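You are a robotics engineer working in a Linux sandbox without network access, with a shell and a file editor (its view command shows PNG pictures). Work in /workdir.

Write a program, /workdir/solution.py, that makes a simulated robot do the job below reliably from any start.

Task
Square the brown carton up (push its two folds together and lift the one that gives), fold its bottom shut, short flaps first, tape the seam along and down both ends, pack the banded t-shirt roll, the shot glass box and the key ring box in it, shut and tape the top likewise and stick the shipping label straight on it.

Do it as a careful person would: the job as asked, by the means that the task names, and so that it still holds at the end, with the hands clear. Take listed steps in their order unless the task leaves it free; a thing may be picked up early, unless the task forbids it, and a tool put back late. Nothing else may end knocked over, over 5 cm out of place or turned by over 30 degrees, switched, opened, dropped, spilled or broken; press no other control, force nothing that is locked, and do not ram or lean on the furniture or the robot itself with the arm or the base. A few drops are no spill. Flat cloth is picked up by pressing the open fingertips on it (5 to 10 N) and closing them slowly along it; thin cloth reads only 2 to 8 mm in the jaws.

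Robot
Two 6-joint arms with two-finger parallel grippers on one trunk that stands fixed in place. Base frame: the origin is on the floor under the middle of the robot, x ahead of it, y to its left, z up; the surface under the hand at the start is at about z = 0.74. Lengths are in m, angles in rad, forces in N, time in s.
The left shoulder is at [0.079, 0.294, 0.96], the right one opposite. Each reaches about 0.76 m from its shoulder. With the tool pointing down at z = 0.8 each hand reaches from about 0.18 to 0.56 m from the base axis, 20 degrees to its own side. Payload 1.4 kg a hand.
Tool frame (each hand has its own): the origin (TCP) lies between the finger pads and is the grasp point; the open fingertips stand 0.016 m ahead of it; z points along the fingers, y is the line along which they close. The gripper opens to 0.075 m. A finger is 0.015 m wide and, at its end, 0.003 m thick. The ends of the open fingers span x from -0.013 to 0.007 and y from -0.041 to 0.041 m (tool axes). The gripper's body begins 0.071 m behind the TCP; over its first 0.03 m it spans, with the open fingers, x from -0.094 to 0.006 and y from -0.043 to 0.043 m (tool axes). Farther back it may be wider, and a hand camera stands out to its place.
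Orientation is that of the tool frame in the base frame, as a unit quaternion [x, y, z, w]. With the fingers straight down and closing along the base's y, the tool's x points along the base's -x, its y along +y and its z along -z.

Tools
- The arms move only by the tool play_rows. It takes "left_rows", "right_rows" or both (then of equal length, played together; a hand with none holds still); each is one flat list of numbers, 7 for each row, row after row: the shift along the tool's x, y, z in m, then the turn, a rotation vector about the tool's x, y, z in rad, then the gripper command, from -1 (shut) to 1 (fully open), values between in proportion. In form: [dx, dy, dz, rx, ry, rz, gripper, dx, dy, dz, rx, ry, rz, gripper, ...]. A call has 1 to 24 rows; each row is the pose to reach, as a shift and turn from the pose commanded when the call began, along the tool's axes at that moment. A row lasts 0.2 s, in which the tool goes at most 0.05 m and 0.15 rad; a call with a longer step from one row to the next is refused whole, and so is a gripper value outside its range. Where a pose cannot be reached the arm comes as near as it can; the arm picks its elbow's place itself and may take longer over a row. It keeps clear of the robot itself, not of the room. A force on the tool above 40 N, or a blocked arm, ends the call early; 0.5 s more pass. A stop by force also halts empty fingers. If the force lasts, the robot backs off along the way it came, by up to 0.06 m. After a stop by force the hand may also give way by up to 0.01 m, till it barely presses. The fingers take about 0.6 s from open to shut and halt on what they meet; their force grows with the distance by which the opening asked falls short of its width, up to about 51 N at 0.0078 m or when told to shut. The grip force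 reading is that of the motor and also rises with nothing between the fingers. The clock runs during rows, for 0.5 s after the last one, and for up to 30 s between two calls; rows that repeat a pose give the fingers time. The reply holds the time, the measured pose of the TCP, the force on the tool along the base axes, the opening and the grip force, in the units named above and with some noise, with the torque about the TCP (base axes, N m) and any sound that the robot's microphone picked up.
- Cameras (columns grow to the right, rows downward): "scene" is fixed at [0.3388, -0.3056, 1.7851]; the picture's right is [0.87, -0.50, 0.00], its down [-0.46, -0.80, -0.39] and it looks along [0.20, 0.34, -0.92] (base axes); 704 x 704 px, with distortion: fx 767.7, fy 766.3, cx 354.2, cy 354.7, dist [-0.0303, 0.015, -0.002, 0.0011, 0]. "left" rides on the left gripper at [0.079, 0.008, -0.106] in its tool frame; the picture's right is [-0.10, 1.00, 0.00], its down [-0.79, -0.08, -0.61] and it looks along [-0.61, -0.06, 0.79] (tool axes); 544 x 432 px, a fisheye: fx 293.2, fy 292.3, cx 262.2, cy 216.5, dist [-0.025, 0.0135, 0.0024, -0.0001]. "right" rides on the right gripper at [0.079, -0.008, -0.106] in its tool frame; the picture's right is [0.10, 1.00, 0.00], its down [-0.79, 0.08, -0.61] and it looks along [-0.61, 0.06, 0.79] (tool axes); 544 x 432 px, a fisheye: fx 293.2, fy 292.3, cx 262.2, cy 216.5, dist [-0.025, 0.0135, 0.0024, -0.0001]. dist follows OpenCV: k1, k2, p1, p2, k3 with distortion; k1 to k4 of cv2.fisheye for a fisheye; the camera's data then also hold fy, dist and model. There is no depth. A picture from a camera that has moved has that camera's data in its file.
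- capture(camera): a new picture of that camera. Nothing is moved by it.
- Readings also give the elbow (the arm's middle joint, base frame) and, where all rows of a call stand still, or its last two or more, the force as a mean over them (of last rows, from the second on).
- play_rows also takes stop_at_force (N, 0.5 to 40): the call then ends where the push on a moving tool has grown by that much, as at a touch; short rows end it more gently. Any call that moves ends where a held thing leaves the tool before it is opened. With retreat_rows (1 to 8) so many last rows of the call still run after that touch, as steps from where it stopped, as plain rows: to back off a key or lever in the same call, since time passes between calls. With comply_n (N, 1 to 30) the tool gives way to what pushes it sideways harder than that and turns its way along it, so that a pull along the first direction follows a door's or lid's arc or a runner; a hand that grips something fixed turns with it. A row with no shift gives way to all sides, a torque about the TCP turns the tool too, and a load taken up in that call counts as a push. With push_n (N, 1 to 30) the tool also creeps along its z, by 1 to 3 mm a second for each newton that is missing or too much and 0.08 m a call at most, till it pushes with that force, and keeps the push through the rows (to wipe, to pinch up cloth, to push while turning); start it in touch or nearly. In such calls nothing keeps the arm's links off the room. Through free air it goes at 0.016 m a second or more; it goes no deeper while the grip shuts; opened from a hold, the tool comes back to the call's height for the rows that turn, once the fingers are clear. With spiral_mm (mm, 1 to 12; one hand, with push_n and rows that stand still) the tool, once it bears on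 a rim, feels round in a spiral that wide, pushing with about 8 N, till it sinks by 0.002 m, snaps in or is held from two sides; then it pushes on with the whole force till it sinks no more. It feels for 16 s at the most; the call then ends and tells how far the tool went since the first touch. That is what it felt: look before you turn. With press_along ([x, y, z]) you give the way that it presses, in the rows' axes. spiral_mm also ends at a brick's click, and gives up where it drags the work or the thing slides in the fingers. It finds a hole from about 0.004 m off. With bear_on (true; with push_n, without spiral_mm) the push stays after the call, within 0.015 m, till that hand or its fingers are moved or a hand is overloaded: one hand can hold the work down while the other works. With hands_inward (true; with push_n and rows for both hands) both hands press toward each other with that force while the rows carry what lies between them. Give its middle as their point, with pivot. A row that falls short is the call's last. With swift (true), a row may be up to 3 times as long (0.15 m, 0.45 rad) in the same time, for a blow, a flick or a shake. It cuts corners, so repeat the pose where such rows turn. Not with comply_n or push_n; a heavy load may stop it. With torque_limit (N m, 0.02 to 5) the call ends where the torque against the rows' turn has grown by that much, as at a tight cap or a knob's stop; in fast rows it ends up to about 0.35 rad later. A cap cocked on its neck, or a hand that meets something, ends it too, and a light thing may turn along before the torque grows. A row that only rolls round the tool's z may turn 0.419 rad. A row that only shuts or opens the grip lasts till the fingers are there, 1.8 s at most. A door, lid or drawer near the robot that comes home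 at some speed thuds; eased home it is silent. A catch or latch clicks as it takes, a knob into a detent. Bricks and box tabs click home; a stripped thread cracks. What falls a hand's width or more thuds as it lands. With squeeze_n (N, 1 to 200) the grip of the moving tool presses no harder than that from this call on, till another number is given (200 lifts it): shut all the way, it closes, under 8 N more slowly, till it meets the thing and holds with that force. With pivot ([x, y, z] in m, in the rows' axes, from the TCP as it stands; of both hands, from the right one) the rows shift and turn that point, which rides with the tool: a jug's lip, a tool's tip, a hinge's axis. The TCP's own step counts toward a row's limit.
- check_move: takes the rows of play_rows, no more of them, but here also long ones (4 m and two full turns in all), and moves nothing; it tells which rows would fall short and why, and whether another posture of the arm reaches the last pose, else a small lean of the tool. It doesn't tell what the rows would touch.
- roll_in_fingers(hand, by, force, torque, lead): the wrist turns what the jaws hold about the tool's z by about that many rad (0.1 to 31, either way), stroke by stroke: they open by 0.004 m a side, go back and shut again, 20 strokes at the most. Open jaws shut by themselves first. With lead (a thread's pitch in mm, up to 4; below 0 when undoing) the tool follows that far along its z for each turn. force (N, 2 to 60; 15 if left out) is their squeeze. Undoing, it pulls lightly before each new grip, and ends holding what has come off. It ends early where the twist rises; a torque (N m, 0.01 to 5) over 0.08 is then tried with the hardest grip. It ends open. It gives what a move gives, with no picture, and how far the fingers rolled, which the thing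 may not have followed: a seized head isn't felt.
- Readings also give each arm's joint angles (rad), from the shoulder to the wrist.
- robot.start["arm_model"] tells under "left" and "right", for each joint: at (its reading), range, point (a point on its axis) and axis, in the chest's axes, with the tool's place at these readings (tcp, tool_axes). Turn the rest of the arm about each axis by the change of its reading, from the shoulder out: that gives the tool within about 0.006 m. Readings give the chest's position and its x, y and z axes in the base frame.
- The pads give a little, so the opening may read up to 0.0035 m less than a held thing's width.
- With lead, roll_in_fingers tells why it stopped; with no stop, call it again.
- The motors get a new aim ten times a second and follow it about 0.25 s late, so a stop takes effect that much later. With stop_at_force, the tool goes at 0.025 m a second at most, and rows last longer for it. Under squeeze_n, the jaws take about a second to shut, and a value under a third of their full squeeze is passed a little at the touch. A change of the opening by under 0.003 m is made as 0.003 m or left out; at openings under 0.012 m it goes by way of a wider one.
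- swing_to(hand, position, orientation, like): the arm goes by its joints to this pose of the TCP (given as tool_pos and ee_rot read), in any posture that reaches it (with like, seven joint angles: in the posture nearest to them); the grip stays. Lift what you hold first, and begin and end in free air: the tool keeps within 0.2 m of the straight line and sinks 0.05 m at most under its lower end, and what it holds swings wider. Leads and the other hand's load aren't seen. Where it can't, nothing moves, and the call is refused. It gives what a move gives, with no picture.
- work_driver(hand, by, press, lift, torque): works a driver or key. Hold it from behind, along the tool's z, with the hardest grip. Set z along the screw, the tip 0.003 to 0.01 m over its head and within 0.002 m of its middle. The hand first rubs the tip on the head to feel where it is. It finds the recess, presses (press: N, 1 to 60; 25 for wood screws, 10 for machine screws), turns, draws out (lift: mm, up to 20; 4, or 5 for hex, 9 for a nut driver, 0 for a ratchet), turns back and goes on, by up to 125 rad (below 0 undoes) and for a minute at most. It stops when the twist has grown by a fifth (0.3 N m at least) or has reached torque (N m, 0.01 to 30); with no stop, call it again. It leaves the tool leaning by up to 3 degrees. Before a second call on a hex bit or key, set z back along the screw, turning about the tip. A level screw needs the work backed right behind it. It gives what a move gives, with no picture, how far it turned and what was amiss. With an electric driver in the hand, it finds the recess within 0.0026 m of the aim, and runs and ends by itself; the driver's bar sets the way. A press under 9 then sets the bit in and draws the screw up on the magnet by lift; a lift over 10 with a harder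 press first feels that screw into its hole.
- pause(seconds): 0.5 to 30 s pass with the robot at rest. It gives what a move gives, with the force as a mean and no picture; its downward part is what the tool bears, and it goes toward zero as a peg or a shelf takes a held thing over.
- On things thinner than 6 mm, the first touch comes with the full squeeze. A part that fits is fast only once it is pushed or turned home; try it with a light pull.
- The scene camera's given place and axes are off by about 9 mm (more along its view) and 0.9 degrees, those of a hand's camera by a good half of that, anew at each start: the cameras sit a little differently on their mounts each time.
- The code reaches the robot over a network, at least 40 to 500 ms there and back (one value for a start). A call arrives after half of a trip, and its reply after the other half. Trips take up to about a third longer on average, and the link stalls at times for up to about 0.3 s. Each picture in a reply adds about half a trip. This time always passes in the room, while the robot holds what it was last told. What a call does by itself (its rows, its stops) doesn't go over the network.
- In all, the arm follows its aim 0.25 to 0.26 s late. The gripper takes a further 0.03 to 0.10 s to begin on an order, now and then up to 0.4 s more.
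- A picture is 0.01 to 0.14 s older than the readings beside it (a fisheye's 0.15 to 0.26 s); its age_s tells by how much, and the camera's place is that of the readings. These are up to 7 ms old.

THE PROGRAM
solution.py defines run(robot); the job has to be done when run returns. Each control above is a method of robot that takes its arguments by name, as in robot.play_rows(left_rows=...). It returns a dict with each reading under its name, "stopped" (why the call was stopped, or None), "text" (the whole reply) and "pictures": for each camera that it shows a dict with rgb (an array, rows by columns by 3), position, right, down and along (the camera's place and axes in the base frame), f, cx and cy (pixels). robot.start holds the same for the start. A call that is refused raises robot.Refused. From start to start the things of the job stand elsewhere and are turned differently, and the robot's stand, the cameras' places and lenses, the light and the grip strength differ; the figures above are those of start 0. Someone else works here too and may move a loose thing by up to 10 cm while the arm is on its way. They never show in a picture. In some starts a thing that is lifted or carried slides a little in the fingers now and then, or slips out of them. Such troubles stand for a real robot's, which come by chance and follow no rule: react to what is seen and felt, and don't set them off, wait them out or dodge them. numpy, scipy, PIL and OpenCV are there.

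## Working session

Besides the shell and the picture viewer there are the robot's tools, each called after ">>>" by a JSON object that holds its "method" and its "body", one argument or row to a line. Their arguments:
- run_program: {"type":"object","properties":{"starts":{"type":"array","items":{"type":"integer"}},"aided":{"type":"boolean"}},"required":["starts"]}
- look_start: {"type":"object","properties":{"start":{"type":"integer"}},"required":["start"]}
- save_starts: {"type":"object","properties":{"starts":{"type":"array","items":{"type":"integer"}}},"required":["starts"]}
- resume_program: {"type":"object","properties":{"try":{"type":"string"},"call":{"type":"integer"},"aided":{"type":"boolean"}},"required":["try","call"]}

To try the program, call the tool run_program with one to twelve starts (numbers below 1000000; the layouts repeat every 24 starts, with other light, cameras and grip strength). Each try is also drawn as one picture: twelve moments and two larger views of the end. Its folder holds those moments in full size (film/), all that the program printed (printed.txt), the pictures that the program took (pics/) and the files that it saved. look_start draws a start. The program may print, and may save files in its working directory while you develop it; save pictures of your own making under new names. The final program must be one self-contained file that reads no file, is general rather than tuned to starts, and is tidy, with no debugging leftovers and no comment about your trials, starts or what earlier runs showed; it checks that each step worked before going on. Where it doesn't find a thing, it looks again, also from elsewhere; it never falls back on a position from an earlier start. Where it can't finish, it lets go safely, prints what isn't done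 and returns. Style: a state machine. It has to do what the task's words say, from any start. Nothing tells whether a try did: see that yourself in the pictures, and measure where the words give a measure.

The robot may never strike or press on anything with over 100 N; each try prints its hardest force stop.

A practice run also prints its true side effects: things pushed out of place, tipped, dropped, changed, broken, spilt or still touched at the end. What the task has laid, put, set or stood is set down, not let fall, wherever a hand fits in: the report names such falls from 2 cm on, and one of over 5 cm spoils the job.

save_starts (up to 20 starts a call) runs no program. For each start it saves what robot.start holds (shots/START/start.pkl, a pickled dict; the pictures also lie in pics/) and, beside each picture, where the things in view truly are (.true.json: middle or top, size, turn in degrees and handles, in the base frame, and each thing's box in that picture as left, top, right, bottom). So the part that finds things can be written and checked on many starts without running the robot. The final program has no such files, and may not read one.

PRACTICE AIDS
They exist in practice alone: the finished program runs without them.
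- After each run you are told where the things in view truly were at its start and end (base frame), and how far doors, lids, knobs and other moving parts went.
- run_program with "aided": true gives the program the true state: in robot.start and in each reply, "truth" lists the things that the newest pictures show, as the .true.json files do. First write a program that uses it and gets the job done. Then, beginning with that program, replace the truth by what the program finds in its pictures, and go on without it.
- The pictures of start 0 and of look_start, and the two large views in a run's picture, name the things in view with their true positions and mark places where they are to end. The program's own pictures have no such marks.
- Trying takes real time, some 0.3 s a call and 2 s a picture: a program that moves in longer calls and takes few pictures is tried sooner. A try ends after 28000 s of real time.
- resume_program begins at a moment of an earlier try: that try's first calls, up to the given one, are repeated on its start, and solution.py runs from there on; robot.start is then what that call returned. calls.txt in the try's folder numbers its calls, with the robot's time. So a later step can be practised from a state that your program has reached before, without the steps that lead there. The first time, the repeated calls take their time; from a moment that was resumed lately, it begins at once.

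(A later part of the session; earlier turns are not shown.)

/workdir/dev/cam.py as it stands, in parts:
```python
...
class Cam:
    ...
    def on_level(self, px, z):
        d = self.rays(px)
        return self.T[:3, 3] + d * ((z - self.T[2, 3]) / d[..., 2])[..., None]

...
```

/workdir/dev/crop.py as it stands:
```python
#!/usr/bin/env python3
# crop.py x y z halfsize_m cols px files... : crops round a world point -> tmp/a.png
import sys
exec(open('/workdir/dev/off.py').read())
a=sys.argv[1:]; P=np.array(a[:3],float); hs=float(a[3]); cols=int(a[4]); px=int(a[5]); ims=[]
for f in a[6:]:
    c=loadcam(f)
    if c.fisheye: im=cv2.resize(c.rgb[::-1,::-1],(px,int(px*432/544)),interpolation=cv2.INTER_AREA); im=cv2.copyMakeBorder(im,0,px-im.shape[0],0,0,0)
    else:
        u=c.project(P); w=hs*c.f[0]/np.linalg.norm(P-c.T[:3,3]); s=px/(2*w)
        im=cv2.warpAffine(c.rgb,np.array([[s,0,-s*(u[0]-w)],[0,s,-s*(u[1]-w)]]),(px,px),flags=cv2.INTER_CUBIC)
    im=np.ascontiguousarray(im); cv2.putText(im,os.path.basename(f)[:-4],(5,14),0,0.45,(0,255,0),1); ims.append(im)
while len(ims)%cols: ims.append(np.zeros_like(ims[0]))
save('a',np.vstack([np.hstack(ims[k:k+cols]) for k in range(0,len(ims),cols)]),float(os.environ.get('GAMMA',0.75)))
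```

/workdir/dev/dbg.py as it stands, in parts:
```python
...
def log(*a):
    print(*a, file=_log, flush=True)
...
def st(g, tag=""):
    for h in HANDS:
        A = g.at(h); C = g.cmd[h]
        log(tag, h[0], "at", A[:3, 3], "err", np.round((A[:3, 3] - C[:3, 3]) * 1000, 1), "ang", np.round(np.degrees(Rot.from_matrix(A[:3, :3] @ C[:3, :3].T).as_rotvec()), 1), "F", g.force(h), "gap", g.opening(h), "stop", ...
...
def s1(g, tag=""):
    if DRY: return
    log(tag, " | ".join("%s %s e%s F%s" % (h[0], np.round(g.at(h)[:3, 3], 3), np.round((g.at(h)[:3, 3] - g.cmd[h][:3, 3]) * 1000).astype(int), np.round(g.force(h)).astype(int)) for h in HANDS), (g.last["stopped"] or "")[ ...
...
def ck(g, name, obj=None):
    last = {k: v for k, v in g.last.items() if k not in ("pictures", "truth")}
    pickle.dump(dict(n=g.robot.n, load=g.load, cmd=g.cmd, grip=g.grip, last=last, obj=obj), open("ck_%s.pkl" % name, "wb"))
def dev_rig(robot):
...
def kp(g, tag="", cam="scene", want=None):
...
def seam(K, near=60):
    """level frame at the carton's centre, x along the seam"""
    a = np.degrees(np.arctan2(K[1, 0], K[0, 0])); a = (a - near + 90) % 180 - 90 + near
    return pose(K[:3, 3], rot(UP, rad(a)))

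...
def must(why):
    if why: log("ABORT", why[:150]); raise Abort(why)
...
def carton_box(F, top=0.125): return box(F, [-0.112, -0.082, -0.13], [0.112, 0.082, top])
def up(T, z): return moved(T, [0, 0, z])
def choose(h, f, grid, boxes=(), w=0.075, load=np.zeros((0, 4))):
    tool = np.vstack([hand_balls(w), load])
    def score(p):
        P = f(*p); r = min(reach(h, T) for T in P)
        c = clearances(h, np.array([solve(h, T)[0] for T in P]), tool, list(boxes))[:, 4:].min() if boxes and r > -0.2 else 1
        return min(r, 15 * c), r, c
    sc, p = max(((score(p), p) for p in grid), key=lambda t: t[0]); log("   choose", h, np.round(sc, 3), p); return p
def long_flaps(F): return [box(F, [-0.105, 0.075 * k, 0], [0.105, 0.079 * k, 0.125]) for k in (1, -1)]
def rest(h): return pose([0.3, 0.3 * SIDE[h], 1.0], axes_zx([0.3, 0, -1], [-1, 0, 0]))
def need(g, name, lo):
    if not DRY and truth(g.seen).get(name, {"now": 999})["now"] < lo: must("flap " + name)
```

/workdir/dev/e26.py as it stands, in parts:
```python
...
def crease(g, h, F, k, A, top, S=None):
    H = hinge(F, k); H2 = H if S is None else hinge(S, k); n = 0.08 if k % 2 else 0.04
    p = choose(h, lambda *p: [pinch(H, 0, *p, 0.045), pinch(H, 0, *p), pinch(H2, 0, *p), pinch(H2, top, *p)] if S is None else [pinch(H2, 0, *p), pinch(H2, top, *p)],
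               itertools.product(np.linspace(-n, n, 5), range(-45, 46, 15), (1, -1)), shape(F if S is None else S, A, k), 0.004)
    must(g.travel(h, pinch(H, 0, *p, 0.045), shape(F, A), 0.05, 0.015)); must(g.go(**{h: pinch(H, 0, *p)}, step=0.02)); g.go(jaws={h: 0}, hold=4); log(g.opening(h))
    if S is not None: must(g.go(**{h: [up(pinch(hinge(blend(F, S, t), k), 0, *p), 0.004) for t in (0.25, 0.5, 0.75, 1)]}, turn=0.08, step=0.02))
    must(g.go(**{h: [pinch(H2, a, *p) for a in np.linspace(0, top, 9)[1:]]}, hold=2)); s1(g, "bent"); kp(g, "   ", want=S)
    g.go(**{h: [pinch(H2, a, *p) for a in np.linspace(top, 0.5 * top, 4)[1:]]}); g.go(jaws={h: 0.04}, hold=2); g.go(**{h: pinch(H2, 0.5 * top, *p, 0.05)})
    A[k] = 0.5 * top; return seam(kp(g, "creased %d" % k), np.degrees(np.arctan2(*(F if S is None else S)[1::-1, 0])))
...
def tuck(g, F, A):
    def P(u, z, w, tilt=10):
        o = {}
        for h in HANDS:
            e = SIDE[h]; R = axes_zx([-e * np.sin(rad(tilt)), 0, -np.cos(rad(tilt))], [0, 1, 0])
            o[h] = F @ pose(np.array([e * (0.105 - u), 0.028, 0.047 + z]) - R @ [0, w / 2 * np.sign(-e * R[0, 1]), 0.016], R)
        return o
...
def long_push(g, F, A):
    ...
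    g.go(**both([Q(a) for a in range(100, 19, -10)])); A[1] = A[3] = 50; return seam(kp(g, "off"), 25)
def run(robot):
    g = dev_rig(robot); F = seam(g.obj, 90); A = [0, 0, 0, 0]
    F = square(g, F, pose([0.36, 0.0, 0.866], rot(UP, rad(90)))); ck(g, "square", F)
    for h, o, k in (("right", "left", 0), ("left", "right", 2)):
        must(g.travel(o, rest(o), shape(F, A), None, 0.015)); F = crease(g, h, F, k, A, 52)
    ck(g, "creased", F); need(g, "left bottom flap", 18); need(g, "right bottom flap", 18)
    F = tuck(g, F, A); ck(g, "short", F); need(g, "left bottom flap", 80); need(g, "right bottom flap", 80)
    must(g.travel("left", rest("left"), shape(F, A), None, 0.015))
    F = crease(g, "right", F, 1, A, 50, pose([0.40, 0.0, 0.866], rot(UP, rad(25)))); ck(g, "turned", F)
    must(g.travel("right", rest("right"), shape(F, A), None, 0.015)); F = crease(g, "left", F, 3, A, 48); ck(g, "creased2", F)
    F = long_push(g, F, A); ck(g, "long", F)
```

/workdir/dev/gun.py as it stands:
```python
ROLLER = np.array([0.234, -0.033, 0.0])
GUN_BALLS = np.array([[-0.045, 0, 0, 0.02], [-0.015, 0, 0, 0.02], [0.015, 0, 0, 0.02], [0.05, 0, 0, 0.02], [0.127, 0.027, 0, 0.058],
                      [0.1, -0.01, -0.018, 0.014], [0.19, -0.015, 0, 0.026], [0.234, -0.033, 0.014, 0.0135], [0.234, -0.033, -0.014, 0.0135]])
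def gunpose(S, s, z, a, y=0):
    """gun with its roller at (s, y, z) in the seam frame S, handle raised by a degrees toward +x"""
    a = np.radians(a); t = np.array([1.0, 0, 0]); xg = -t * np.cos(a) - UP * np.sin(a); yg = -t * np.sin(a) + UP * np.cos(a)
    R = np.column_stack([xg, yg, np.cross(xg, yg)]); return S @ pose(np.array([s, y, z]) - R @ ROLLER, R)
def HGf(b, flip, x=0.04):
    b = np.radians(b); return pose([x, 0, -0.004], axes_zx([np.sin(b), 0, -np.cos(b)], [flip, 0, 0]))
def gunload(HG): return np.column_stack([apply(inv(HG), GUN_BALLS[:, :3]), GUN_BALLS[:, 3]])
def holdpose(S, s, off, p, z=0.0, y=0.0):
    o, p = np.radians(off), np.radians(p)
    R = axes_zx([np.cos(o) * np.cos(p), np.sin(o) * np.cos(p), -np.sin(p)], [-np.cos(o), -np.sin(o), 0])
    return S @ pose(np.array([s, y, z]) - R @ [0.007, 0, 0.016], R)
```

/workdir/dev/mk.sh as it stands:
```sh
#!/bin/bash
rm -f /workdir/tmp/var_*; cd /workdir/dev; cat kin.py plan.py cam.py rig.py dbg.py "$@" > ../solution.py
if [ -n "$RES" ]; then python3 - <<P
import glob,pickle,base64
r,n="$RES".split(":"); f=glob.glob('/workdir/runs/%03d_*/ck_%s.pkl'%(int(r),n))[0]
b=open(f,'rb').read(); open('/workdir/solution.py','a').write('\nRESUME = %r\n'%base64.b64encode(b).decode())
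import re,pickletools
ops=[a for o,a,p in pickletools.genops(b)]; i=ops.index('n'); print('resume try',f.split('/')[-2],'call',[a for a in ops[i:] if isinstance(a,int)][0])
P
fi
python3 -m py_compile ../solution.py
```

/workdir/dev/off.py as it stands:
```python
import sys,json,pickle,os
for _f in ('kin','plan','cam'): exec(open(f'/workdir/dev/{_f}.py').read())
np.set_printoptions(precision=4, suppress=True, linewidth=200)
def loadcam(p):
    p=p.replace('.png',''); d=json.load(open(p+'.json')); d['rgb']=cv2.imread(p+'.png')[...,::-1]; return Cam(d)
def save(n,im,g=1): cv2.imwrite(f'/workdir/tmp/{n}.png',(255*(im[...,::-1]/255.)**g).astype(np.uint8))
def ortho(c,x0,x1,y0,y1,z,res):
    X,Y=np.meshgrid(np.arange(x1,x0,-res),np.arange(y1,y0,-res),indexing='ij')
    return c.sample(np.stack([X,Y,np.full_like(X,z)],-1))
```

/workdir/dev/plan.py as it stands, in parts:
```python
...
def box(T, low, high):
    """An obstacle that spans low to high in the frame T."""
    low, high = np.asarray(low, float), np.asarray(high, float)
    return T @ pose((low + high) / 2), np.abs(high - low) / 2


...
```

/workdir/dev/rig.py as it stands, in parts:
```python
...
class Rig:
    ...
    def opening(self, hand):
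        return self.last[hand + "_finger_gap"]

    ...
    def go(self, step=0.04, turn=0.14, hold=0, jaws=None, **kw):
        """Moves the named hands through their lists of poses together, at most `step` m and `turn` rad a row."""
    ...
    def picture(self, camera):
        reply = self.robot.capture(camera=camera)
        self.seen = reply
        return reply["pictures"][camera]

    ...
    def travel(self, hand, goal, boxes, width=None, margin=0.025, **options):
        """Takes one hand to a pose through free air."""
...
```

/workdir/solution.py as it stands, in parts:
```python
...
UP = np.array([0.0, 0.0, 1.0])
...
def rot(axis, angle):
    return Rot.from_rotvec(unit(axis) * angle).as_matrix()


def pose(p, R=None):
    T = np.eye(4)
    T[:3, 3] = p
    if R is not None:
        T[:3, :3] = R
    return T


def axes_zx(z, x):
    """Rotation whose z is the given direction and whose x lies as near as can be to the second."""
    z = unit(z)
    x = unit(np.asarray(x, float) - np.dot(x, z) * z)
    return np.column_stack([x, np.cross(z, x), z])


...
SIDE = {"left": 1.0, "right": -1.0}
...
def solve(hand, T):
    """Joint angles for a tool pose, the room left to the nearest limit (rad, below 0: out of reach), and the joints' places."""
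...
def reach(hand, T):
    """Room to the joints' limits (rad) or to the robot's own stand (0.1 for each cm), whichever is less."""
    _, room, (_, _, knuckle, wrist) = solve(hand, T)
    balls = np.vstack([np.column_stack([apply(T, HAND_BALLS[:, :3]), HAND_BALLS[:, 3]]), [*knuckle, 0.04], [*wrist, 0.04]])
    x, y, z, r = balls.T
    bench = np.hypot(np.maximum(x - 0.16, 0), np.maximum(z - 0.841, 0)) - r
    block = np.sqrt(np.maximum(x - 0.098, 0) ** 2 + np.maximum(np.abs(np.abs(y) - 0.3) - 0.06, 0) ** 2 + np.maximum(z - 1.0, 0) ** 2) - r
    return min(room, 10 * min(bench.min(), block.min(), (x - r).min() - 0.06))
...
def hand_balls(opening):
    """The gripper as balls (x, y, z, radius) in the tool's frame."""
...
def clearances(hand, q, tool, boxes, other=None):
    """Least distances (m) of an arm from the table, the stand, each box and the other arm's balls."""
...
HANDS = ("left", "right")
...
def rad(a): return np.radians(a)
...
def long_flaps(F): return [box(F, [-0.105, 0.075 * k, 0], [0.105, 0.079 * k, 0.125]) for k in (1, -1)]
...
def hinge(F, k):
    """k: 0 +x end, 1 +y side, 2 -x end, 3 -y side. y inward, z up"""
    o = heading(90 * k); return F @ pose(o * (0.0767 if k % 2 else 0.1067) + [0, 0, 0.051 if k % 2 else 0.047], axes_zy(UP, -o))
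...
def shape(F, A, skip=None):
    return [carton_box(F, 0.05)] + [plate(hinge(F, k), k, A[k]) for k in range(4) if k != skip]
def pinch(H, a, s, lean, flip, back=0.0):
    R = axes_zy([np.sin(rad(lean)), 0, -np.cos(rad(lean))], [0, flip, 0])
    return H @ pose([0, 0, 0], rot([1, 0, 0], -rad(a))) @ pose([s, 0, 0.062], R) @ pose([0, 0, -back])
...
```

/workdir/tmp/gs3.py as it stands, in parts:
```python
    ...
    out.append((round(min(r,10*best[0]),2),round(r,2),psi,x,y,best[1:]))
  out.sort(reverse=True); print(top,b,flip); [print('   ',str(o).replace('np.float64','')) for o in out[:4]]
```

```bash
cd /workdir && cat > tmp/cs.py <<'E'
import os; os.makedirs('/workdir/tmp/dry',exist_ok=True); os.chdir('/workdir/tmp/dry')
exec(open('/workdir/solution.py').read())
def best(h,F,k,A,top):
    H=hinge(F,k); n=0.08 if k%2 else 0.045; B=shape(F,A,k); out=[]
    for p in itertools.product(np.linspace(-n,n,5 if k%2 else 7),range(-50,51,10),(1,-1)):
        P=[pinch(H,0,*p,0.04),pinch(H,0,*p),pinch(H,top,*p)]; r=min(reach(h,T) for T in P)
        if r<0.0: continue
        c=clearances(h,np.array([solve(h,T)[0] for T in P[1:]]),hand_balls(0.004),B)[:,4:].min()
        out.append((round(min(r,15*c),2),round(r,2),round(c,3),round(p[0],3),p[1],p[2]))
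    return str(max(out)).replace('np.float64','').replace('(','').replace(')','') if out else '-'
for psi,x,y in ((90,0.34,0),(90,0.38,0),(65,0.37,0),(45,0.38,0),(25,0.4,0)):
    F=pose([x,y,0.866],rot(UP,rad(psi))); print(psi,x,y)
    for k,A,top in ((0,[0]*4,45),(2,[0]*4,45),(1,[88,0,88,0],45),(3,[88,0,88,0],45)):
        print('   ',k,' L:',best('left',F,k,A,top),'  R:',best('right',F,k,A,top))
E
python3 tmp/cs.py
```

```text
90 0.34 0
    0  L: 0.08, 0.1, 0.005, 0.0, -40, -1   R: 0.08, 0.3, 0.005, 0.0, -40, -1
    2  L: 0.08, 0.3, 0.005, 0.0, 40, 1   R: 0.08, 0.1, 0.005, 0.0, 40, 1
    1  L: 0.09, 0.18, 0.006, 0.08, 40, 1   R: 0.09, 0.18, 0.006, -0.08, -40, -1
    3  L: 0.22, 0.48, 0.015, 0.08, -50, -1   R: 0.22, 0.48, 0.015, -0.08, 50, 1
90 0.38 0
    0  L: 0.08, 0.18, 0.005, 0.0, -40, -1   R: 0.08, 0.25, 0.005, 0.0, -40, -1
    2  L: 0.08, 0.25, 0.005, 0.0, 40, 1   R: 0.08, 0.18, 0.005, 0.0, 40, 1
    1  L: 0.07, 0.07, 0.022, -0.08, 50, -1   R: 0.07, 0.07, 0.022, 0.08, -50, 1
    3  L: 0.24, 0.24, 0.022, 0.08, -50, 1   R: 0.24, 0.24, 0.022, -0.08, 50, -1
65 0.37 0
    0  L: 0.28, 0.28, 0.019, 0.015, -20, -1   R: -
    2  L: 0.19, 0.46, 0.013, -0.015, 30, 1   R: -
    1  L: -   R: 0.22, 0.5, 0.015, 0.08, -50, -1
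    3  L: 0.01, 0.03, 0.001, -0.04, -50, 1   R: 0.22, 0.49, 0.015, -0.08, 50, 1
45 0.38 0
    0  L: 0.29, 0.3, 0.019, 0.015, -20, -1   R: -
    2  L: 0.29, 0.32, 0.019, -0.015, 20, 1   R: -
    1  L: -   R: 0.22, 0.5, 0.015, 0.08, -50, -1
    3  L: -   R: 0.22, 0.6, 0.015, -0.08, 50, 1
25 0.4 0
    0  L: 0.19, 0.36, 0.013, 0.015, -30, -1   R: -
    2  L: 0.19, 0.46, 0.013, -0.015, 30, 1   R: -
    1  L: -   R: 0.22, 0.49, 0.015, 0.08, -50, -1
    3  L: 0.01, 0.11, 0.001, 0.04, 50, -1   R: 0.22, 0.56, 0.015, -0.08, 50, 1
```

```bash
cd /workdir && cat > tmp/ts.py <<'E'
import os; os.makedirs('/workdir/tmp/dry',exist_ok=True); os.chdir('/workdir/tmp/dry')
exec(open('/workdir/solution.py').read())
def P(F,h,u,z,w,tilt,lean,y):
    e = SIDE[h]; R = rot([1,0,0],-rad(lean))@axes_zx([-e * np.sin(rad(tilt)), 0, -np.cos(rad(tilt))], [0, 1, 0])
    return F @ pose(np.array([e * (0.105 - u), y, 0.047 + z]) - R @ [0, w / 2 * np.sign(-e * R[0, 1]), 0.016], R)
for psi,x,y in ((90,0.34,0),(90,0.38,0),(75,0.36,0),(65,0.37,0),(55,0.37,0.0)):
    F=pose([x,y,0.866],rot(UP,rad(psi))); print(psi,x,y,end=' ')
    for h in HANDS:
        out=[]
        for tilt,lean,yy in itertools.product((10,15),range(-10,31,5),(0,.01,.02,.03,.04,.05)):
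            Q=[P(F,h,*k,lean,yy) for k in ((0.005,0.07,0.07,20),(0.06,0.03,0.07,tilt),(0.056,-0.025,0.07,tilt),(0.008,-0.025,0.012,tilt))]
            r=min(reach(h,T) for T in Q); q=np.array([solve(h,T)[0] for T in Q])
            c=min(clearances(h,q[:3],hand_balls(.07),long_flaps(F))[:,4:].min(),clearances(h,q[3:],hand_balls(.012),long_flaps(F))[:,4:].min())
            out.append((round(min(r,15*c),2),round(r,2),round(c,3),tilt,lean,yy))
        print(h,str(max(out)).replace('np.float64','').replace('(','').replace(')',''),end='  ')
    print()
E
python3 tmp/ts.py
```

```text
90 0.34 0 left 0.15, 0.28, 0.01, 10, -5, 0.04  right 0.15, 0.28, 0.01, 10, -5, 0.04  
90 0.38 0 left 0.15, 0.23, 0.01, 10, -5, 0.04  right 0.15, 0.23, 0.01, 10, -5, 0.04  
75 0.36 0 left 0.12, 0.29, 0.008, 10, 5, 0.05  right 0.15, 0.39, 0.01, 10, -5, 0.04  
65 0.37 0 left 0.12, 0.15, 0.008, 10, 5, 0.05  right 0.15, 0.44, 0.01, 10, -5, 0.04  
55 0.37 0.0 left 0.07, 0.09, 0.005, 15, 10, 0.04  right 0.15, 0.48, 0.01, 10, -5, 0.04  
```

```bash
cd /workdir && python3 - <<'E'
s=open('/workdir/dev/e26.py').read()
s=s.replace("if S is None else [pinch(H2, 0, *p), pinch(H2, top, *p)],",",").replace("n = 0.08 if k % 2 else 0.04\n","n = 0.08 if k % 2 else 0.03\n").replace("range(-45, 46, 15)","range(-50, 51, 10)")
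s=s.replace("pinch(H2, 0, *p), pinch(H2, top, *p)] ,","pinch(H2, 0, *p), pinch(H2, top - 5, *p)],").replace("shape(F if S is None else S, A, k), 0.004)","shape(F if S is None else S, A, k), 0.004, first=2)")
s=s.replace("[e * (0.105 - u), 0.028,","[e * (0.105 - u), 0.04,").replace("e = SIDE[h]; R = axes_zx([-e * np.sin(rad(tilt))","e = SIDE[h]; R = rot([1, 0, 0], -rad(4 * (e > 0))) @ axes_zx([-e * np.sin(rad(tilt))")
a=s.index("def run(")
s=s[:a]+'''def run(robot):
    g = dev_rig(robot); F = seam(g.obj, 90); A = [0, 0, 0, 0]
    F = crease(g, "left", F, 0, A, 50, pose([0.36, 0.0, 0.866], rot(UP, rad(74))))
    F = crease(g, "left", F, 2, A, 50)
    ck(g, "creased", F); need(g, "left bottom flap", 18); need(g, "right bottom flap", 18)
    F = tuck(g, F, A); ck(g, "short", F); need(g, "left bottom flap", 80); need(g, "right bottom flap", 80)
    must(g.travel("left", rest("left"), shape(F, A), None, 0.015))
    F = crease(g, "right", F, 3, A, 50, pose([0.40, 0.0, 0.866], rot(UP, rad(25)))); ck(g, "turned", F)
    F = crease(g, "right", F, 1, A, 48); ck(g, "creased2", F)
    must(g.travel("right", rest("right"), shape(F, A), None, 0.015))
    F = long_push(g, F, A); ck(g, "long", F)
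'''
open('/workdir/dev/e26.py','w').write(s)
s=open('/workdir/dev/dbg.py').read()
s=s.replace("load=np.zeros((0, 4))):\n    tool","load=np.zeros((0, 4)), first=0):\n    tool").replace("np.array([solve(h, T)[0] for T in P]), tool","np.array([solve(h, T)[0] for T in P[first:]]), tool").replace('np.round(sc, 3), p)','np.round(sc, 3), np.round(p, 3))')
open('/workdir/dev/dbg.py','w').write(s)
E
RES=33:up dev/mk.sh gun.py e26.py; dev/dry
```

```text
resume try 033_start14 call 73
   choose left [0.193 0.338 0.013] [  0.015 -30.     -1.   ]
0.0
   choose left [0.193 0.334 0.013] [-0.015 30.     1.   ]
0.0
[0.008000000000000002, 0.008000000000000002]
   choose right [0.225 0.565 0.015] [-0.08 50.    1.  ]
0.0
   choose right [0.141 0.45  0.009] [  0. -30.  -1.]
0.0
```

>>> {"method": "resume_program", "body": {
  "try": "033_start14",
  "call": 73,
  "aided": true
}}

```text
start 14: the program ran to its end; ended at 270 s after 63 calls; force stops 0; side effects: none; picture: runs/044_start14/film.png
truly, at the start (base frame, m): banded t-shirt roll middle [0.453, 0.375, 0.76], turned 15.0 degrees; brown carton inside top [0.418, 0.173, 0.818], turned -88.0 degrees; shot glass box middle [0.525, -0.192, 0.762], turned -73.0 degrees; key ring box middle [0.381, -0.274, 0.753], turned 40.0 degrees; shipping label middle [0.641, -0.197, 0.815], turned -86.0 degrees; brown carton left bottom flap middle [0.377, 0.202, 0.748], turned to 0.0 degrees (shut 90.0, open 0.0); brown carton front bottom flap middle [0.374, 0.172, 0.742], turned to 0.0 degrees (shut 90.0, open 0.0); brown carton left wall middle [0.462, 0.205, 0.748], turned to 2.0 degrees (shut 90.0, open 0.0); silicone wrap middle [0.472, -0.398, 0.772], turned -90.0 degrees; silicone wrap middle [0.472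, -0.315, 0.772], turned -90.0 degrees; brown carton back bottom flap middle [0.38, 0.022, 0.751], turned to 0.0 degrees (shut 90.0, open 0.0); brown carton left top flap middle [0.547, 0.208, 0.748], turned to 0.0 degrees (shut 90.0, open 0.0); brown carton front top flap middle [0.552, 0.178, 0.742], turned to 0.0 degrees (shut 90.0, open 0.0); brown carton right bottom flap middle [0.385, -0.008, 0.744], turned to -0.0 degrees (shut 90.0, open 0.0); brown carton back wall middle [0.468, 0.025, 0.751], turned to 178.0 degrees (shut 90.0, open 0.0); silicone wrap middle [0.555, -0.398, 0.772], turned -90.0 degrees
truly, at the end (base frame, m): brown carton middle [0.378, 0.065, 0.866], turned -154.0 degrees; banded t-shirt roll middle [0.27, 0.389, 0.76], turned 0.0 degrees; brown carton inside top [0.411, -0.004, 0.911], turned -154.0 degrees; shot glass box middle [0.253, -0.342, 0.762], turned -179.0 degrees; key ring box middle [0.248, -0.418, 0.753], turned 1.0 degrees; shipping label middle [0.641, -0.197, 0.815], turned -86.0 degrees; brown carton back bottom flap middle [0.427, -0.051, 0.943], turned to 47.2 degrees (shut 90.0, open 0.0); brown carton front bottom flap middle [0.389, 0.042, 0.945], turned to 42.2 degrees (shut 90.0, open 0.0); brown carton right bottom flap middle [0.347, -0.037, 0.91], turned to 95.2 degrees (shut 90.0, open 0.0); brown carton back wall middle [0.439, -0.076, 0.866], turned to 92.6 degrees (shut 90.0, open 0.0); brown carton left bottom flap middle [0.47, 0.025, 0.91], turned to 94.8 degrees (shut 90.0, open 0.0); brown carton right wall middle [0.312, -0.052, 0.866], turned to 87.4 degrees (shut 90.0, open 0.0); brown carton left wall middle [0.505, 0.04, 0.866], turned to 87.4 degrees (shut 90.0, open 0.0); brown carton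 back top flap middle [0.438, -0.075, 0.778], turned to 2.0 degrees (shut 90.0, open 0.0); brown carton front top flap middle [0.378, 0.065, 0.778], turned to -0.4 degrees (shut 90.0, open 0.0); brown carton right top flap middle [0.312, -0.052, 0.782], turned to -0.0 degrees (shut 90.0, open 0.0)
truly, parts that move: brown carton left bottom flap turns from 90 (shut) to 0 (open) degrees: 0 at the start, -1.1 to 172 on the way, 94.8 at the end; brown carton front bottom flap turns from 90 (shut) to 0 (open) degrees: 0 at the start, -4.2 to 80.8 on the way, 42.2 at the end; brown carton left wall turns from 90 (shut) to 0 (open) degrees: 2 at the start, 2 to 89.7 on the way, 87.4 at the end; brown carton back bottom flap turns from 90 (shut) to 0 (open) degrees: 0 at the start, -2.8 to 89.4 on the way, 47.2 at the end; brown carton left top flap turns from 90 (shut) to 0 (open) degrees: 0 at the start, 0 to 0 on the way, 0 at the end; brown carton front top flap turns from 90 (shut) to 0 (open) degrees: 0 at the start, -1.3 to 1.4 on the way, -0.4 at the end; brown carton right bottom flap turns from 90 (shut) to 0 (open) degrees: -0 at the start, -0 to 172 on the way, 95.2 at the end; brown carton back wall turns from 90 (shut) to 0 (open) degrees: 178 at the start, 90.3 to 178 on the way, 92.6 at the end
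```

```bash
cd /workdir && dev/show | sed 's/backwall=[0-9]* //; s/rightwall=[0-9]* //'; python3 dev/crop.py 0.38 0 0.9 0.22 4 400 $(ls $(dev/last)pics/*scene.png | sed -n '2p;4p;6p;8p;9p;10p;12p;$p')
```

```text
/workdir/runs/044_start14/
   choose left [0.193 0.338 0.013] [  0.015 -30.     -1.   ]
0.0025
bent l [0.362 0.061 0.961] e[0 0 8] F[-1  2  4] | r [ 0.298 -0.3    0.951] e[-2  0  1] F[ 0 -1 -1] 
    #79 t=163 frontB=-4 leftB=48 leftwall=83 | c [ 0.369 -0.009  0.868] x [0.17 0.99 0.  ] z [ 0.02 -0.   -1.  ]
creased 0 #83 t=169 leftB=23 leftwall=84 | c [ 0.37  -0.01   0.866] x [0.19 0.98 0.01] z [-0.    0.01 -1.  ]
   choose left [0.193 0.205 0.013] [-0.015 30.     1.   ]
0.0026
bent l [ 0.341 -0.069  0.951] e[-3 -4 -2] F[ 0 -2  1] | r [ 0.298 -0.3    0.951] e[-2  0  1] F[ 0  0 -1] 
    #88 t=180 backB=-3 leftB=23 leftwall=84 rightB=47 | c [ 0.361 -0.021  0.872] x [ 0.15  0.99 -0.05] z [-0.   -0.05 -1.  ]
creased 2 #92 t=185 leftB=23 leftwall=84 rightB=23 | c [ 0.363 -0.019  0.866] x [0.13 0.99 0.  ] z [ 0.  0. -1.]
sweep l [0.331 0.076 0.956] e[-2  9  3] F[-6  6  0] | r [ 0.31  -0.099  0.957] e[-2 -3  4] F[-6 -4  1] 
    #96 t=194 backB=-2 frontB=-2 leftB=63 leftwall=86 rightB=63 | c [ 0.362 -0.021  0.866] x [0.1  0.99 0.  ] z [-0.  0. -1.]
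sweep l [0.334 0.07  0.898] e[ 1 -2  5] F[0 0 4] | r [ 0.312 -0.095  0.9  ] e[0 5 7] F[-3  0  4] 
    #98 t=197 leftB=112 leftwall=87 rightB=111 | c [ 0.363 -0.021  0.866] x [0.1  0.99 0.  ] z [-0.  0. -1.]
   >> stopped in row 3 (right hand): the held thing left the tool; the commanded pose is now the measured one
   >> stopped in row 2 (left hand): the held thing left the tool; the commanded pose is now the measured one
   >> stopped in row 3 (right hand): the held thing left the tool; the commanded pose is now the measured one
pinch l [0.332 0.094 0.893] e[0 0 0] F[-1  2 -1] | r [ 0.306 -0.12   0.894] e[0 0 0] F[ 0 -2  0] stopped in row 3 (right hand): the held thing left the tool; the commanded pose 
[0.0083, 0.0082]
 #102 t=203 leftB=172 leftwall=86 rightB=172 | c [ 0.359 -0.022  0.867] x [0.09 1.   0.01] z [ 0.    0.01 -1.  ]
tucked #105 t=207 leftB=106 leftwall=87 rightB=106 | c [ 0.36  -0.022  0.866] x [0.09 1.   0.  ] z [-0.  0. -1.]
   choose right [0.225 0.468 0.015] [-0.08 50.    1.  ]
0.0026
bent l [0.303 0.296 1.002] e[ 3 -4  2] F[ 1 -1  1] | r [ 0.34  -0.058  0.961] e[0 2 4] F[ 0 -2  2] 
    #112 t=225 backB=49 leftB=95 leftwall=90 rightB=95 | c [ 0.401 -0.     0.868] x [0.9  0.43 0.01] z [ 0.01  0.01 -1.  ]
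creased 3 #116 t=232 backB=24 leftB=95 leftwall=88 rightB=95 | c [0.401 0.001 0.866] x [ 0.9   0.43 -0.  ] z [-0. -0. -1.]
   choose right [0.141 0.45  0.009] [  0. -30.  -1.]
0.0026
bent l [0.303 0.296 1.002] e[ 3 -4  2] F[1 0 1] | r [0.391 0.028 0.973] e[ 3 -1 14] F[4 1 8] 
    #121 t=241 backB=24 backT=-6 frontB=42 leftB=95 leftwall=87 rightB=95 | c [0.404 0.002 0.871] x [0.91 0.4  0.  ] z [-0.03  0.06 -1.  ]
creased 1 #125 t=247 backB=24 frontB=20 leftB=95 leftwall=88 rightB=95 | c [ 0.404 -0.001  0.866] x [0.91 0.41 0.  ] z [ 0.  0. -1.]
60 l [0.381 0.042 0.965] e[-2  6  4] F[-2  2  4] | r [ 0.423 -0.049  0.969] e[ 7 -8  8] F[ 5 -3  5] 
 #130 t=260 backB=44 frontB=43 leftB=95 leftwall=87 rightB=95 | c [ 0.405 -0.002  0.866] x [ 0.91  0.42 -0.  ] z [ 0. -0. -1.]
90 l [0.39  0.029 0.943] e[ 1  4 10] F[-2  4  4] | r [ 0.419 -0.036  0.95 ] e[ 8 -7 18] F[ 3 -4  8] 
 #132 t=263 backB=71 frontB=70 leftB=95 leftwall=87 rightB=95 | c [ 0.408 -0.001  0.866] x [0.91 0.42 0.  ] z [ 0. -0. -1.]
110 l [0.395 0.022 0.931] e[ 6 -3 18] F[-1  1  6] | r [ 0.423 -0.023  0.935] e[12  7 22] F[-2 -2  4] 
 #134 t=266 backB=89 backT=5 frontB=81 leftB=95 leftwall=87 rightB=95 | c [ 0.411 -0.006  0.866] x [0.91 0.42 0.  ] z [-0.  0. -1.]
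off #136 t=269 backB=47 backT=2 frontB=42 leftB=95 leftwall=87 rightB=95 | c [ 0.409 -0.006  0.866] x [ 0.91  0.42 -0.  ] z [-0. -0. -1.]
136 269.3 s capture
```

View /workdir/tmp/a.png

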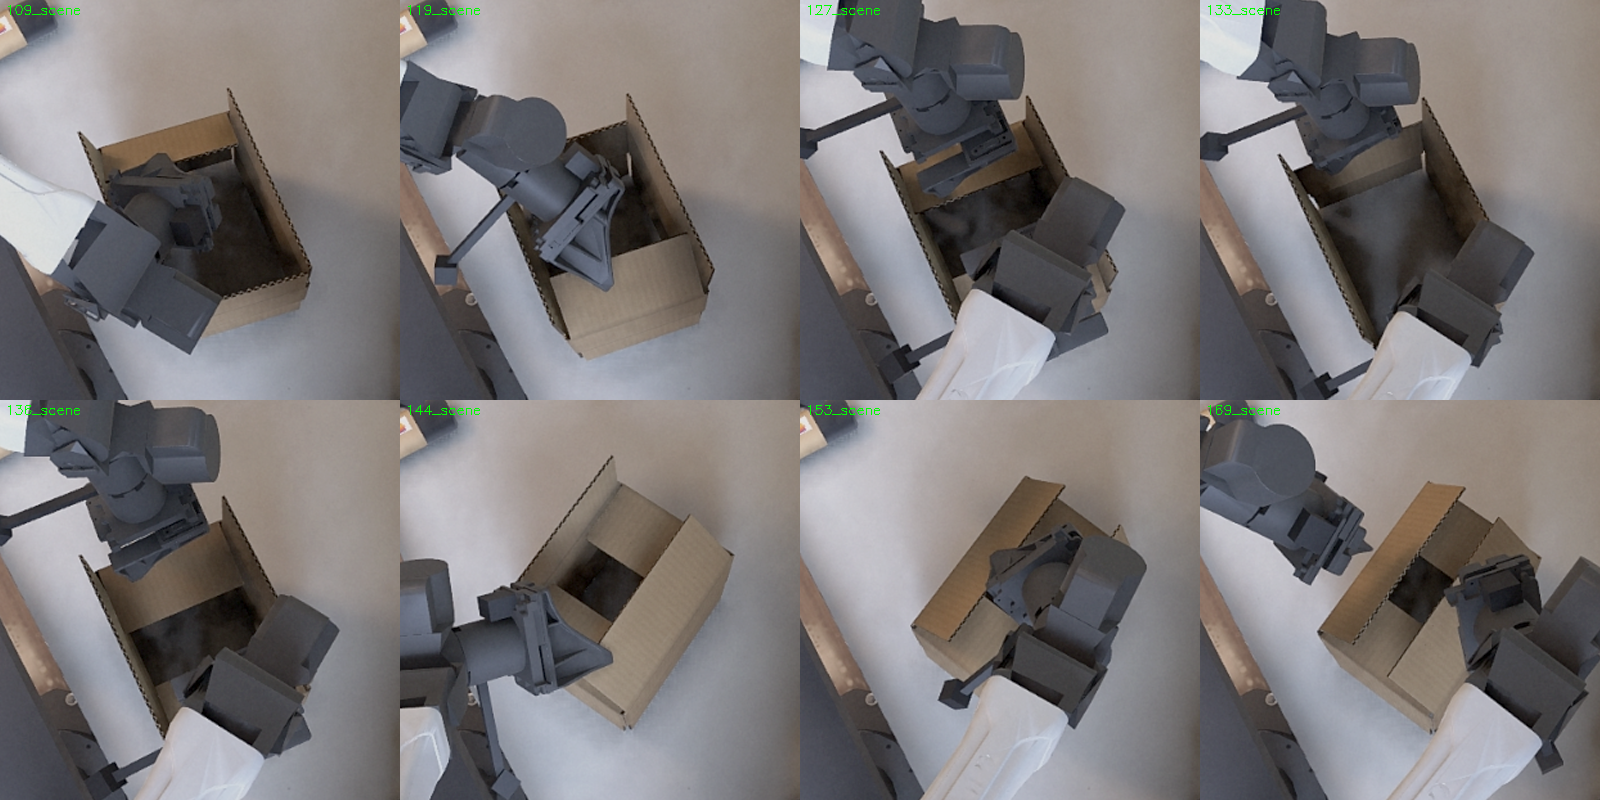

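```bash
cd /workdir; sed '/^def run/,$d' dev/e26.py > dev/flaps.py; cat > dev/e27.py <<'E'
def run(robot):
    g = dev_rig(robot); F = g.obj; A = [95, 45, 95, 45]; B = shape(F, A)
    G = pose([0.465, 0.237, 0.769], rot(UP, rad(4))); G2 = pose([0.42, 0.25, 0.769], rot(UP, rad(70)))
    gb = lambda G: [box(G, [-0.06, -0.012, -0.03], [0.06, 0.012, 0.02]), box(G, [0.07, -0.045, -0.03], [0.25, 0.08, 0.03])]
    ROLL = [box(pose([0.27, 0.389, 0.76]), [-0.075, -0.03, -0.02], [0.075, 0.03, 0.02])]
    HA, HB = HGf(15, -1, 0.04), HGf(0, 1, 0.04)
    must(g.travel("left", up(G @ HA, 0.06), B + gb(G) + ROLL, 0.06)); must(g.go(left=G @ HA, step=0.02)); g.go(jaws={"left": 0}, hold=5); log(g.opening("left"))
    must(g.go(left=[up(G @ HA, 0.05), up(G2 @ HA, 0.05), up(G2 @ HA, 0.005)], step=0.02, turn=0.08)); s1(g, "gun down"); g.go(jaws={"left": 0.06}, hold=3); g.go(left=up(G2 @ HA, 0.07))
    must(g.travel("left", up(G2 @ HB, 0.06), B + gb(G2) + ROLL)); kp(g)
    must(g.go(left=G2 @ HB, step=0.02)); g.go(jaws={"left": 0}, hold=5); log(g.opening("left")); s1(g, "held"); g.picture("left")
    g.load["left"] = gunload(HB); must(g.go(left=up(G2 @ HB, 0.08), step=0.02)); st(g, "lifted"); g.picture("left"); kp(g)
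    S = up(F, 0.053)
    must(g.travel("right", holdpose(S, 0.05, 45, 55, 0.08), B, 0.075, 0.015))
    for z in (0.02, 0, -0.02, -0.035):
        g.go(right=holdpose(S, 0.05, 45, 55, z), step=0.01); s1(g, z); K = kp(g)
    F = seam(K, 25); S = up(F, 0.053); ck(g, "held", F)
    must(g.travel("left", gunpose(S, -0.16, -0.04, 90) @ HB, [carton_box(F, 0.055)] + ROLL, None, 0.02)); st(g, "pre"); g.picture("left"); g.picture("right"); kp(g); ck(g, "pre", F)
E
RES=44:long dev/mk.sh gun.py flaps.py e27.py; dev/dry
```

```text
resume try 044_start14 call 136
0.0
0.0
lifted l at [0.4337 0.2876 0.845 ] err [0. 0. 0.] ang [0. 0. 0.] F [0 0 0] gap 0.0 stop 
lifted r at [ 0.4304 -0.0725  0.9844] err [0. 0. 0.] ang [-0.  0.  0.] F [0 0 0] gap 0.0 stop 
pre l at [ 0.2349 -0.0901  1.0733] err [0. 0. 0.] ang [-0. -0.  0.] F [0 0 0] gap 0.0 stop 
pre r at [0.4528 0.0118 0.9014] err [0. 0. 0.] ang [-0. -0.  0.] F [0 0 0] gap 0.075 stop 
```

>>> {"method": "resume_program", "body": {
  "try": "044_start14",
  "call": 136,
  "aided": true
}}

```text
start 14: the program ran to its end; ended at 330 s after 30 calls; force stops 0; side effects: carton back bottom is still touched; carton front bottom is still touched; picture: runs/045_start14/film.png
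truly, at the start (base frame, m): banded t-shirt roll middle [0.453, 0.375, 0.76], turned 15.0 degrees; brown carton inside top [0.418, 0.173, 0.818], turned -88.0 degrees; shot glass box middle [0.525, -0.192, 0.762], turned -73.0 degrees; key ring box middle [0.381, -0.274, 0.753], turned 40.0 degrees; shipping label middle [0.641, -0.197, 0.815], turned -86.0 degrees; brown carton left bottom flap middle [0.377, 0.202, 0.748], turned to 0.0 degrees (shut 90.0, open 0.0); brown carton front bottom flap middle [0.374, 0.172, 0.742], turned to 0.0 degrees (shut 90.0, open 0.0); brown carton left wall middle [0.462, 0.205, 0.748], turned to 2.0 degrees (shut 90.0, open 0.0); silicone wrap middle [0.472, -0.398, 0.772], turned -90.0 degrees; silicone wrap middle [0.472, -0.315, 0.772], turned -90.0 degrees; brown carton back bottom flap middle [0.38, 0.022, 0.751], turned to 0.0 degrees (shut 90.0, open 0.0); brown carton left top flap middle [0.547, 0.208, 0.748], turned to 0.0 degrees (shut 90.0, open 0.0); brown carton front top flap middle [0.552, 0.178, 0.742], turned to 0.0 degrees (shut 90.0, open 0.0); brown carton right bottom flap middle [0.385, -0.008, 0.744], turned to -0.0 degrees (shut 90.0, open 0.0); brown carton back wall middle [0.468, 0.025, 0.751], turned to 178.0 degrees (shut 90.0, open 0.0); silicone wrap middle [0.555, -0.398, 0.772], turned -90.0 degrees
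truly, at the end (base frame, m): brown carton middle [0.384, 0.095, 0.87], turned -154.0 degrees; banded t-shirt roll middle [0.27, 0.389, 0.76], turned 0.0 degrees; brown carton inside top [0.419, 0.027, 0.915], turned -154.0 degrees; shot glass box middle [0.253, -0.342, 0.762], turned -179.0 degrees; key ring box middle [0.248, -0.418, 0.753], turned 1.0 degrees; shipping label middle [0.641, -0.197, 0.815], turned -86.0 degrees; brown carton left bottom flap middle [0.477, 0.057, 0.911], turned to 94.8 degrees (shut 90.0, open 0.0); brown carton back bottom flap middle [0.431, -0.013, 0.933], turned to 71.1 degrees (shut 90.0, open 0.0); brown carton front bottom flap middle [0.402, 0.061, 0.922], turned to 88.3 degrees (shut 90.0, open 0.0); brown carton back wall middle [0.445, -0.046, 0.87], turned to 92.6 degrees (shut 90.0, open 0.0); brown carton right bottom flap middle [0.355, -0.007, 0.916], turned to 95.2 degrees (shut 90.0, open 0.0); brown carton right wall middle [0.318, -0.022, 0.874], turned to 87.4 degrees (shut 90.0, open 0.0); brown carton back top flap middle [0.442, -0.047, 0.781], turned to -0.1 degrees (shut 90.0, open 0.0); brown carton right top flap middle [0.315, -0.024, 0.789], turned to -0.0 degrees (shut 90.0, open 0.0); label feeder middle [0.667, -0.195, 0.777], turned -86.0 degrees; silicone wrap middle [0.472, -0.315, 0.772], turned -90.0 degrees
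truly, parts that move: brown carton left bottom flap turns from 90 (shut) to 0 (open) degrees: 0 at the start, -1.1 to 172 on the way, 94.8 at the end; brown carton front bottom flap turns from 90 (shut) to 0 (open) degrees: 0 at the start, -4.2 to 88.3 on the way, 88.3 at the end; brown carton left wall turns from 90 (shut) to 0 (open) degrees: 2 at the start, 2 to 89.7 on the way, 87.4 at the end; brown carton back bottom flap turns from 90 (shut) to 0 (open) degrees: 0 at the start, -2.8 to 89.4 on the way, 71.1 at the end; brown carton left top flap turns from 90 (shut) to 0 (open) degrees: 0 at the start, 0 to 0 on the way, 0 at the end; brown carton front top flap turns from 90 (shut) to 0 (open) degrees: 0 at the start, -1.3 to 6 on the way, 2.3 at the end; brown carton right bottom flap turns from 90 (shut) to 0 (open) degrees: -0 at the start, -0 to 172 on the way, 95.2 at the end; brown carton back wall turns from 90 (shut) to 0 (open) degrees: 178 at the start, 90.3 to 178 on the way, 92.6 at the end
```

```bash
cd /workdir && dev/show | sed 's/backwall=[0-9]* //; s/rightwall=[0-9]* //'; python3 dev/crop.py 0.38 0.1 0.9 0.33 4 420 $(ls $(dev/last)pics/*.png | tail -11 | sed -n '1,4p;8,11p')
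```

```text
/workdir/runs/045_start14/
0.0
gun down l [0.434 0.287 0.773] e[0 0 3] F[ 0 -1  2] | r [ 0.43  -0.072  0.986] e[-1  1  2] F[-1  0  0] 
 #146 t=299 backB=47 backT=2 frontB=42 leftB=95 leftwall=87 rightB=95 | c [ 0.409 -0.006  0.866] x [ 0.91  0.42 -0.  ] z [-0. -0. -1.]
0.0
held l [0.434 0.286 0.768] e[ 1 -1  3] F[ 0 -1  0] | r [ 0.43  -0.072  0.986] e[0 1 2] F[-1  0  0] 
lifted l at [0.4323 0.2876 0.8432] err [-1.4  0.  -1.8] ang [-0.3  0.2  0. ] F [ 1.8 -1.  -3. ] gap 0.0 stop 
lifted r at [ 0.43   -0.0718  0.9862] err [-0.4  0.7  1.8] ang [-0.3 -0.2 -0.2] F [-1.3 -0.2 -0.4] gap 0.0 stop 
 #152 t=306 backB=47 frontB=42 leftB=95 leftwall=87 rightB=95 | c [ 0.409 -0.006  0.866] x [0.91 0.42 0.  ] z [ 0.  0. -1.]
0.02 l [0.432 0.287 0.843] e[-1  0 -2] F[ 0 -1  0] | r [0.454 0.013 0.967] e[ 2  1 11] F[9 4 6] 
 #155 t=312 backB=47 frontB=68 frontT=6 leftB=95 leftwall=87 rightB=95 | c [0.404 0.011 0.868] x [ 0.91  0.42 -0.  ] z [ 0.01 -0.02 -1.  ]
0 l [0.432 0.287 0.843] e[-1  0 -2] F[ 0  0 -1] | r [0.458 0.017 0.955] e[ 5  5 19] F[2 0 6] 
 #157 t=314 backB=53 frontB=76 frontT=3 leftB=95 leftwall=87 rightB=95 | c [0.405 0.02  0.866] x [0.91 0.42 0.  ] z [ 0. -0. -1.]
-0.02 l [0.432 0.287 0.843] e[-1  0 -2] F[ 0 -1 -1] | r [0.464 0.02  0.947] e[11  9 30] F[5 4 8] 
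 #159 t=316 backB=66 frontB=84 frontT=2 leftB=95 leftwall=87 rightB=95 | c [0.409 0.024 0.868] x [ 0.91  0.41 -0.01] z [-0.01 -0.   -1.  ]
-0.035 l [0.432 0.287 0.843] e[-1  0 -2] F[ 0  0 -1] | r [0.469 0.025 0.943] e[16 13 41] F[-1  0  9] 
 #161 t=318 backB=71 frontB=88 frontT=2 leftB=95 leftwall=87 rightB=95 | c [0.414 0.025 0.87 ] x [ 0.91  0.42 -0.04] z [-0.04 -0.01 -1.  ]
pre l at [ 0.2434 -0.0597  1.0781] err [2.4 0.8 0.9] ang [-0.3  0.2  0.6] F [-0.6 -0.1  3.7] gap 0.0 stop 
pre r at [0.4686 0.0247 0.9426] err [15.8 12.9 41.2] ang [ 4.6 -5.4  0.1] F [-0.3  0.4  9.7] gap 0.0749 stop 
 #166 t=328 backB=71 frontB=88 leftB=95 rightB=95 | c [0.414 0.024 0.87 ] x [ 0.91  0.42 -0.04] z [-0.03 -0.02 -1.  ]
166 329.9 s capture
```

View /workdir/tmp/a.png

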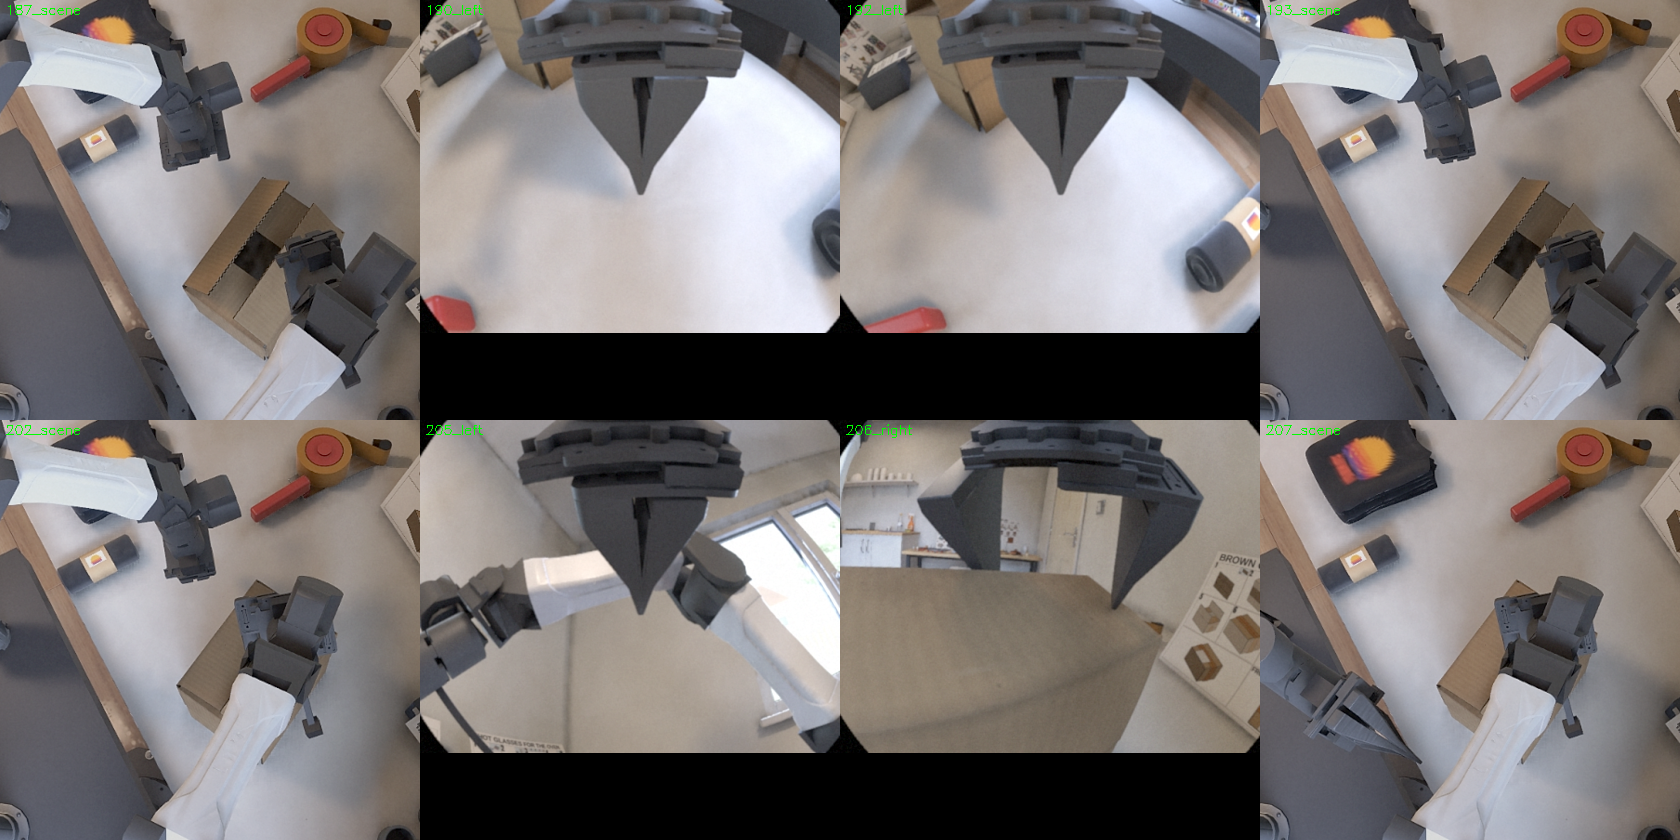

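```bash
cd /workdir && grep -l -i "gun" shots/*/pics/*.true.json runs/*/pics/*.json 2>/dev/null | head; cat > tmp/gp.py <<'E'
exec(open('/workdir/dev/off.py').read())
c=loadcam('/workdir/shots/14/pics/000_scene.png')
im=ortho(c,0.3,0.9,-0.35,0.45,0.785,0.0008).copy()
hsv=cv2.cvtColor(im,cv2.COLOR_RGB2HSV); m=(((hsv[...,0]<7)|(hsv[...,0]>170))&(hsv[...,1]>110)&(hsv[...,2]>60)).astype(np.uint8)
n,l,st,ce=cv2.connectedComponentsWithStats(m)
for i in range(1,n):
    if st[i,4]>300:
        p=np.argwhere(l==i)*-0.0008+[0.9,0.45]; w,v=np.linalg.eigh(np.cov(p.T)); print(st[i,4],p.mean(0),np.degrees(np.arctan2(v[1,1],v[0,1])),np.ptp(p@v,axis=0))
m=(hsv[...,2]>150)&(hsv[...,1]<40)
d=json.load(open('/workdir/shots/14/pics/000_scene.true.json'))
for t in (d if isinstance(d,list) else d['things']):
    if t['name'] in('shipping label','shot glass box','key ring box','banded t-shirt roll'):
        b=t['box']; print(t['name'],t['centre'],c.on_level([(b[0]+b[2])/2,(b[1]+b[3])/2],t['centre'][2]))
E
python3 tmp/gp.py
```

```text
shots/7/pics/000_left.true.json
shots/7/pics/000_right.true.json
shots/7/pics/000_scene.true.json
6436 [0.7638 0.3564] 163.58630290880492 [0.073  0.0731]
6900 [0.6365 0.3079] -174.82556669716485 [0.04   0.1359]
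banded t-shirt roll [0.453, 0.375, 0.76] [0.4924 0.3658 0.76  ]
shot glass box [0.525, -0.192, 0.762] [ 0.5253 -0.2033  0.762 ]
key ring box [0.381, -0.274, 0.753] [ 0.3788 -0.2836  0.753 ]
shipping label [0.641, -0.197, 0.815] [ 0.6386 -0.2094  0.815 ]
```

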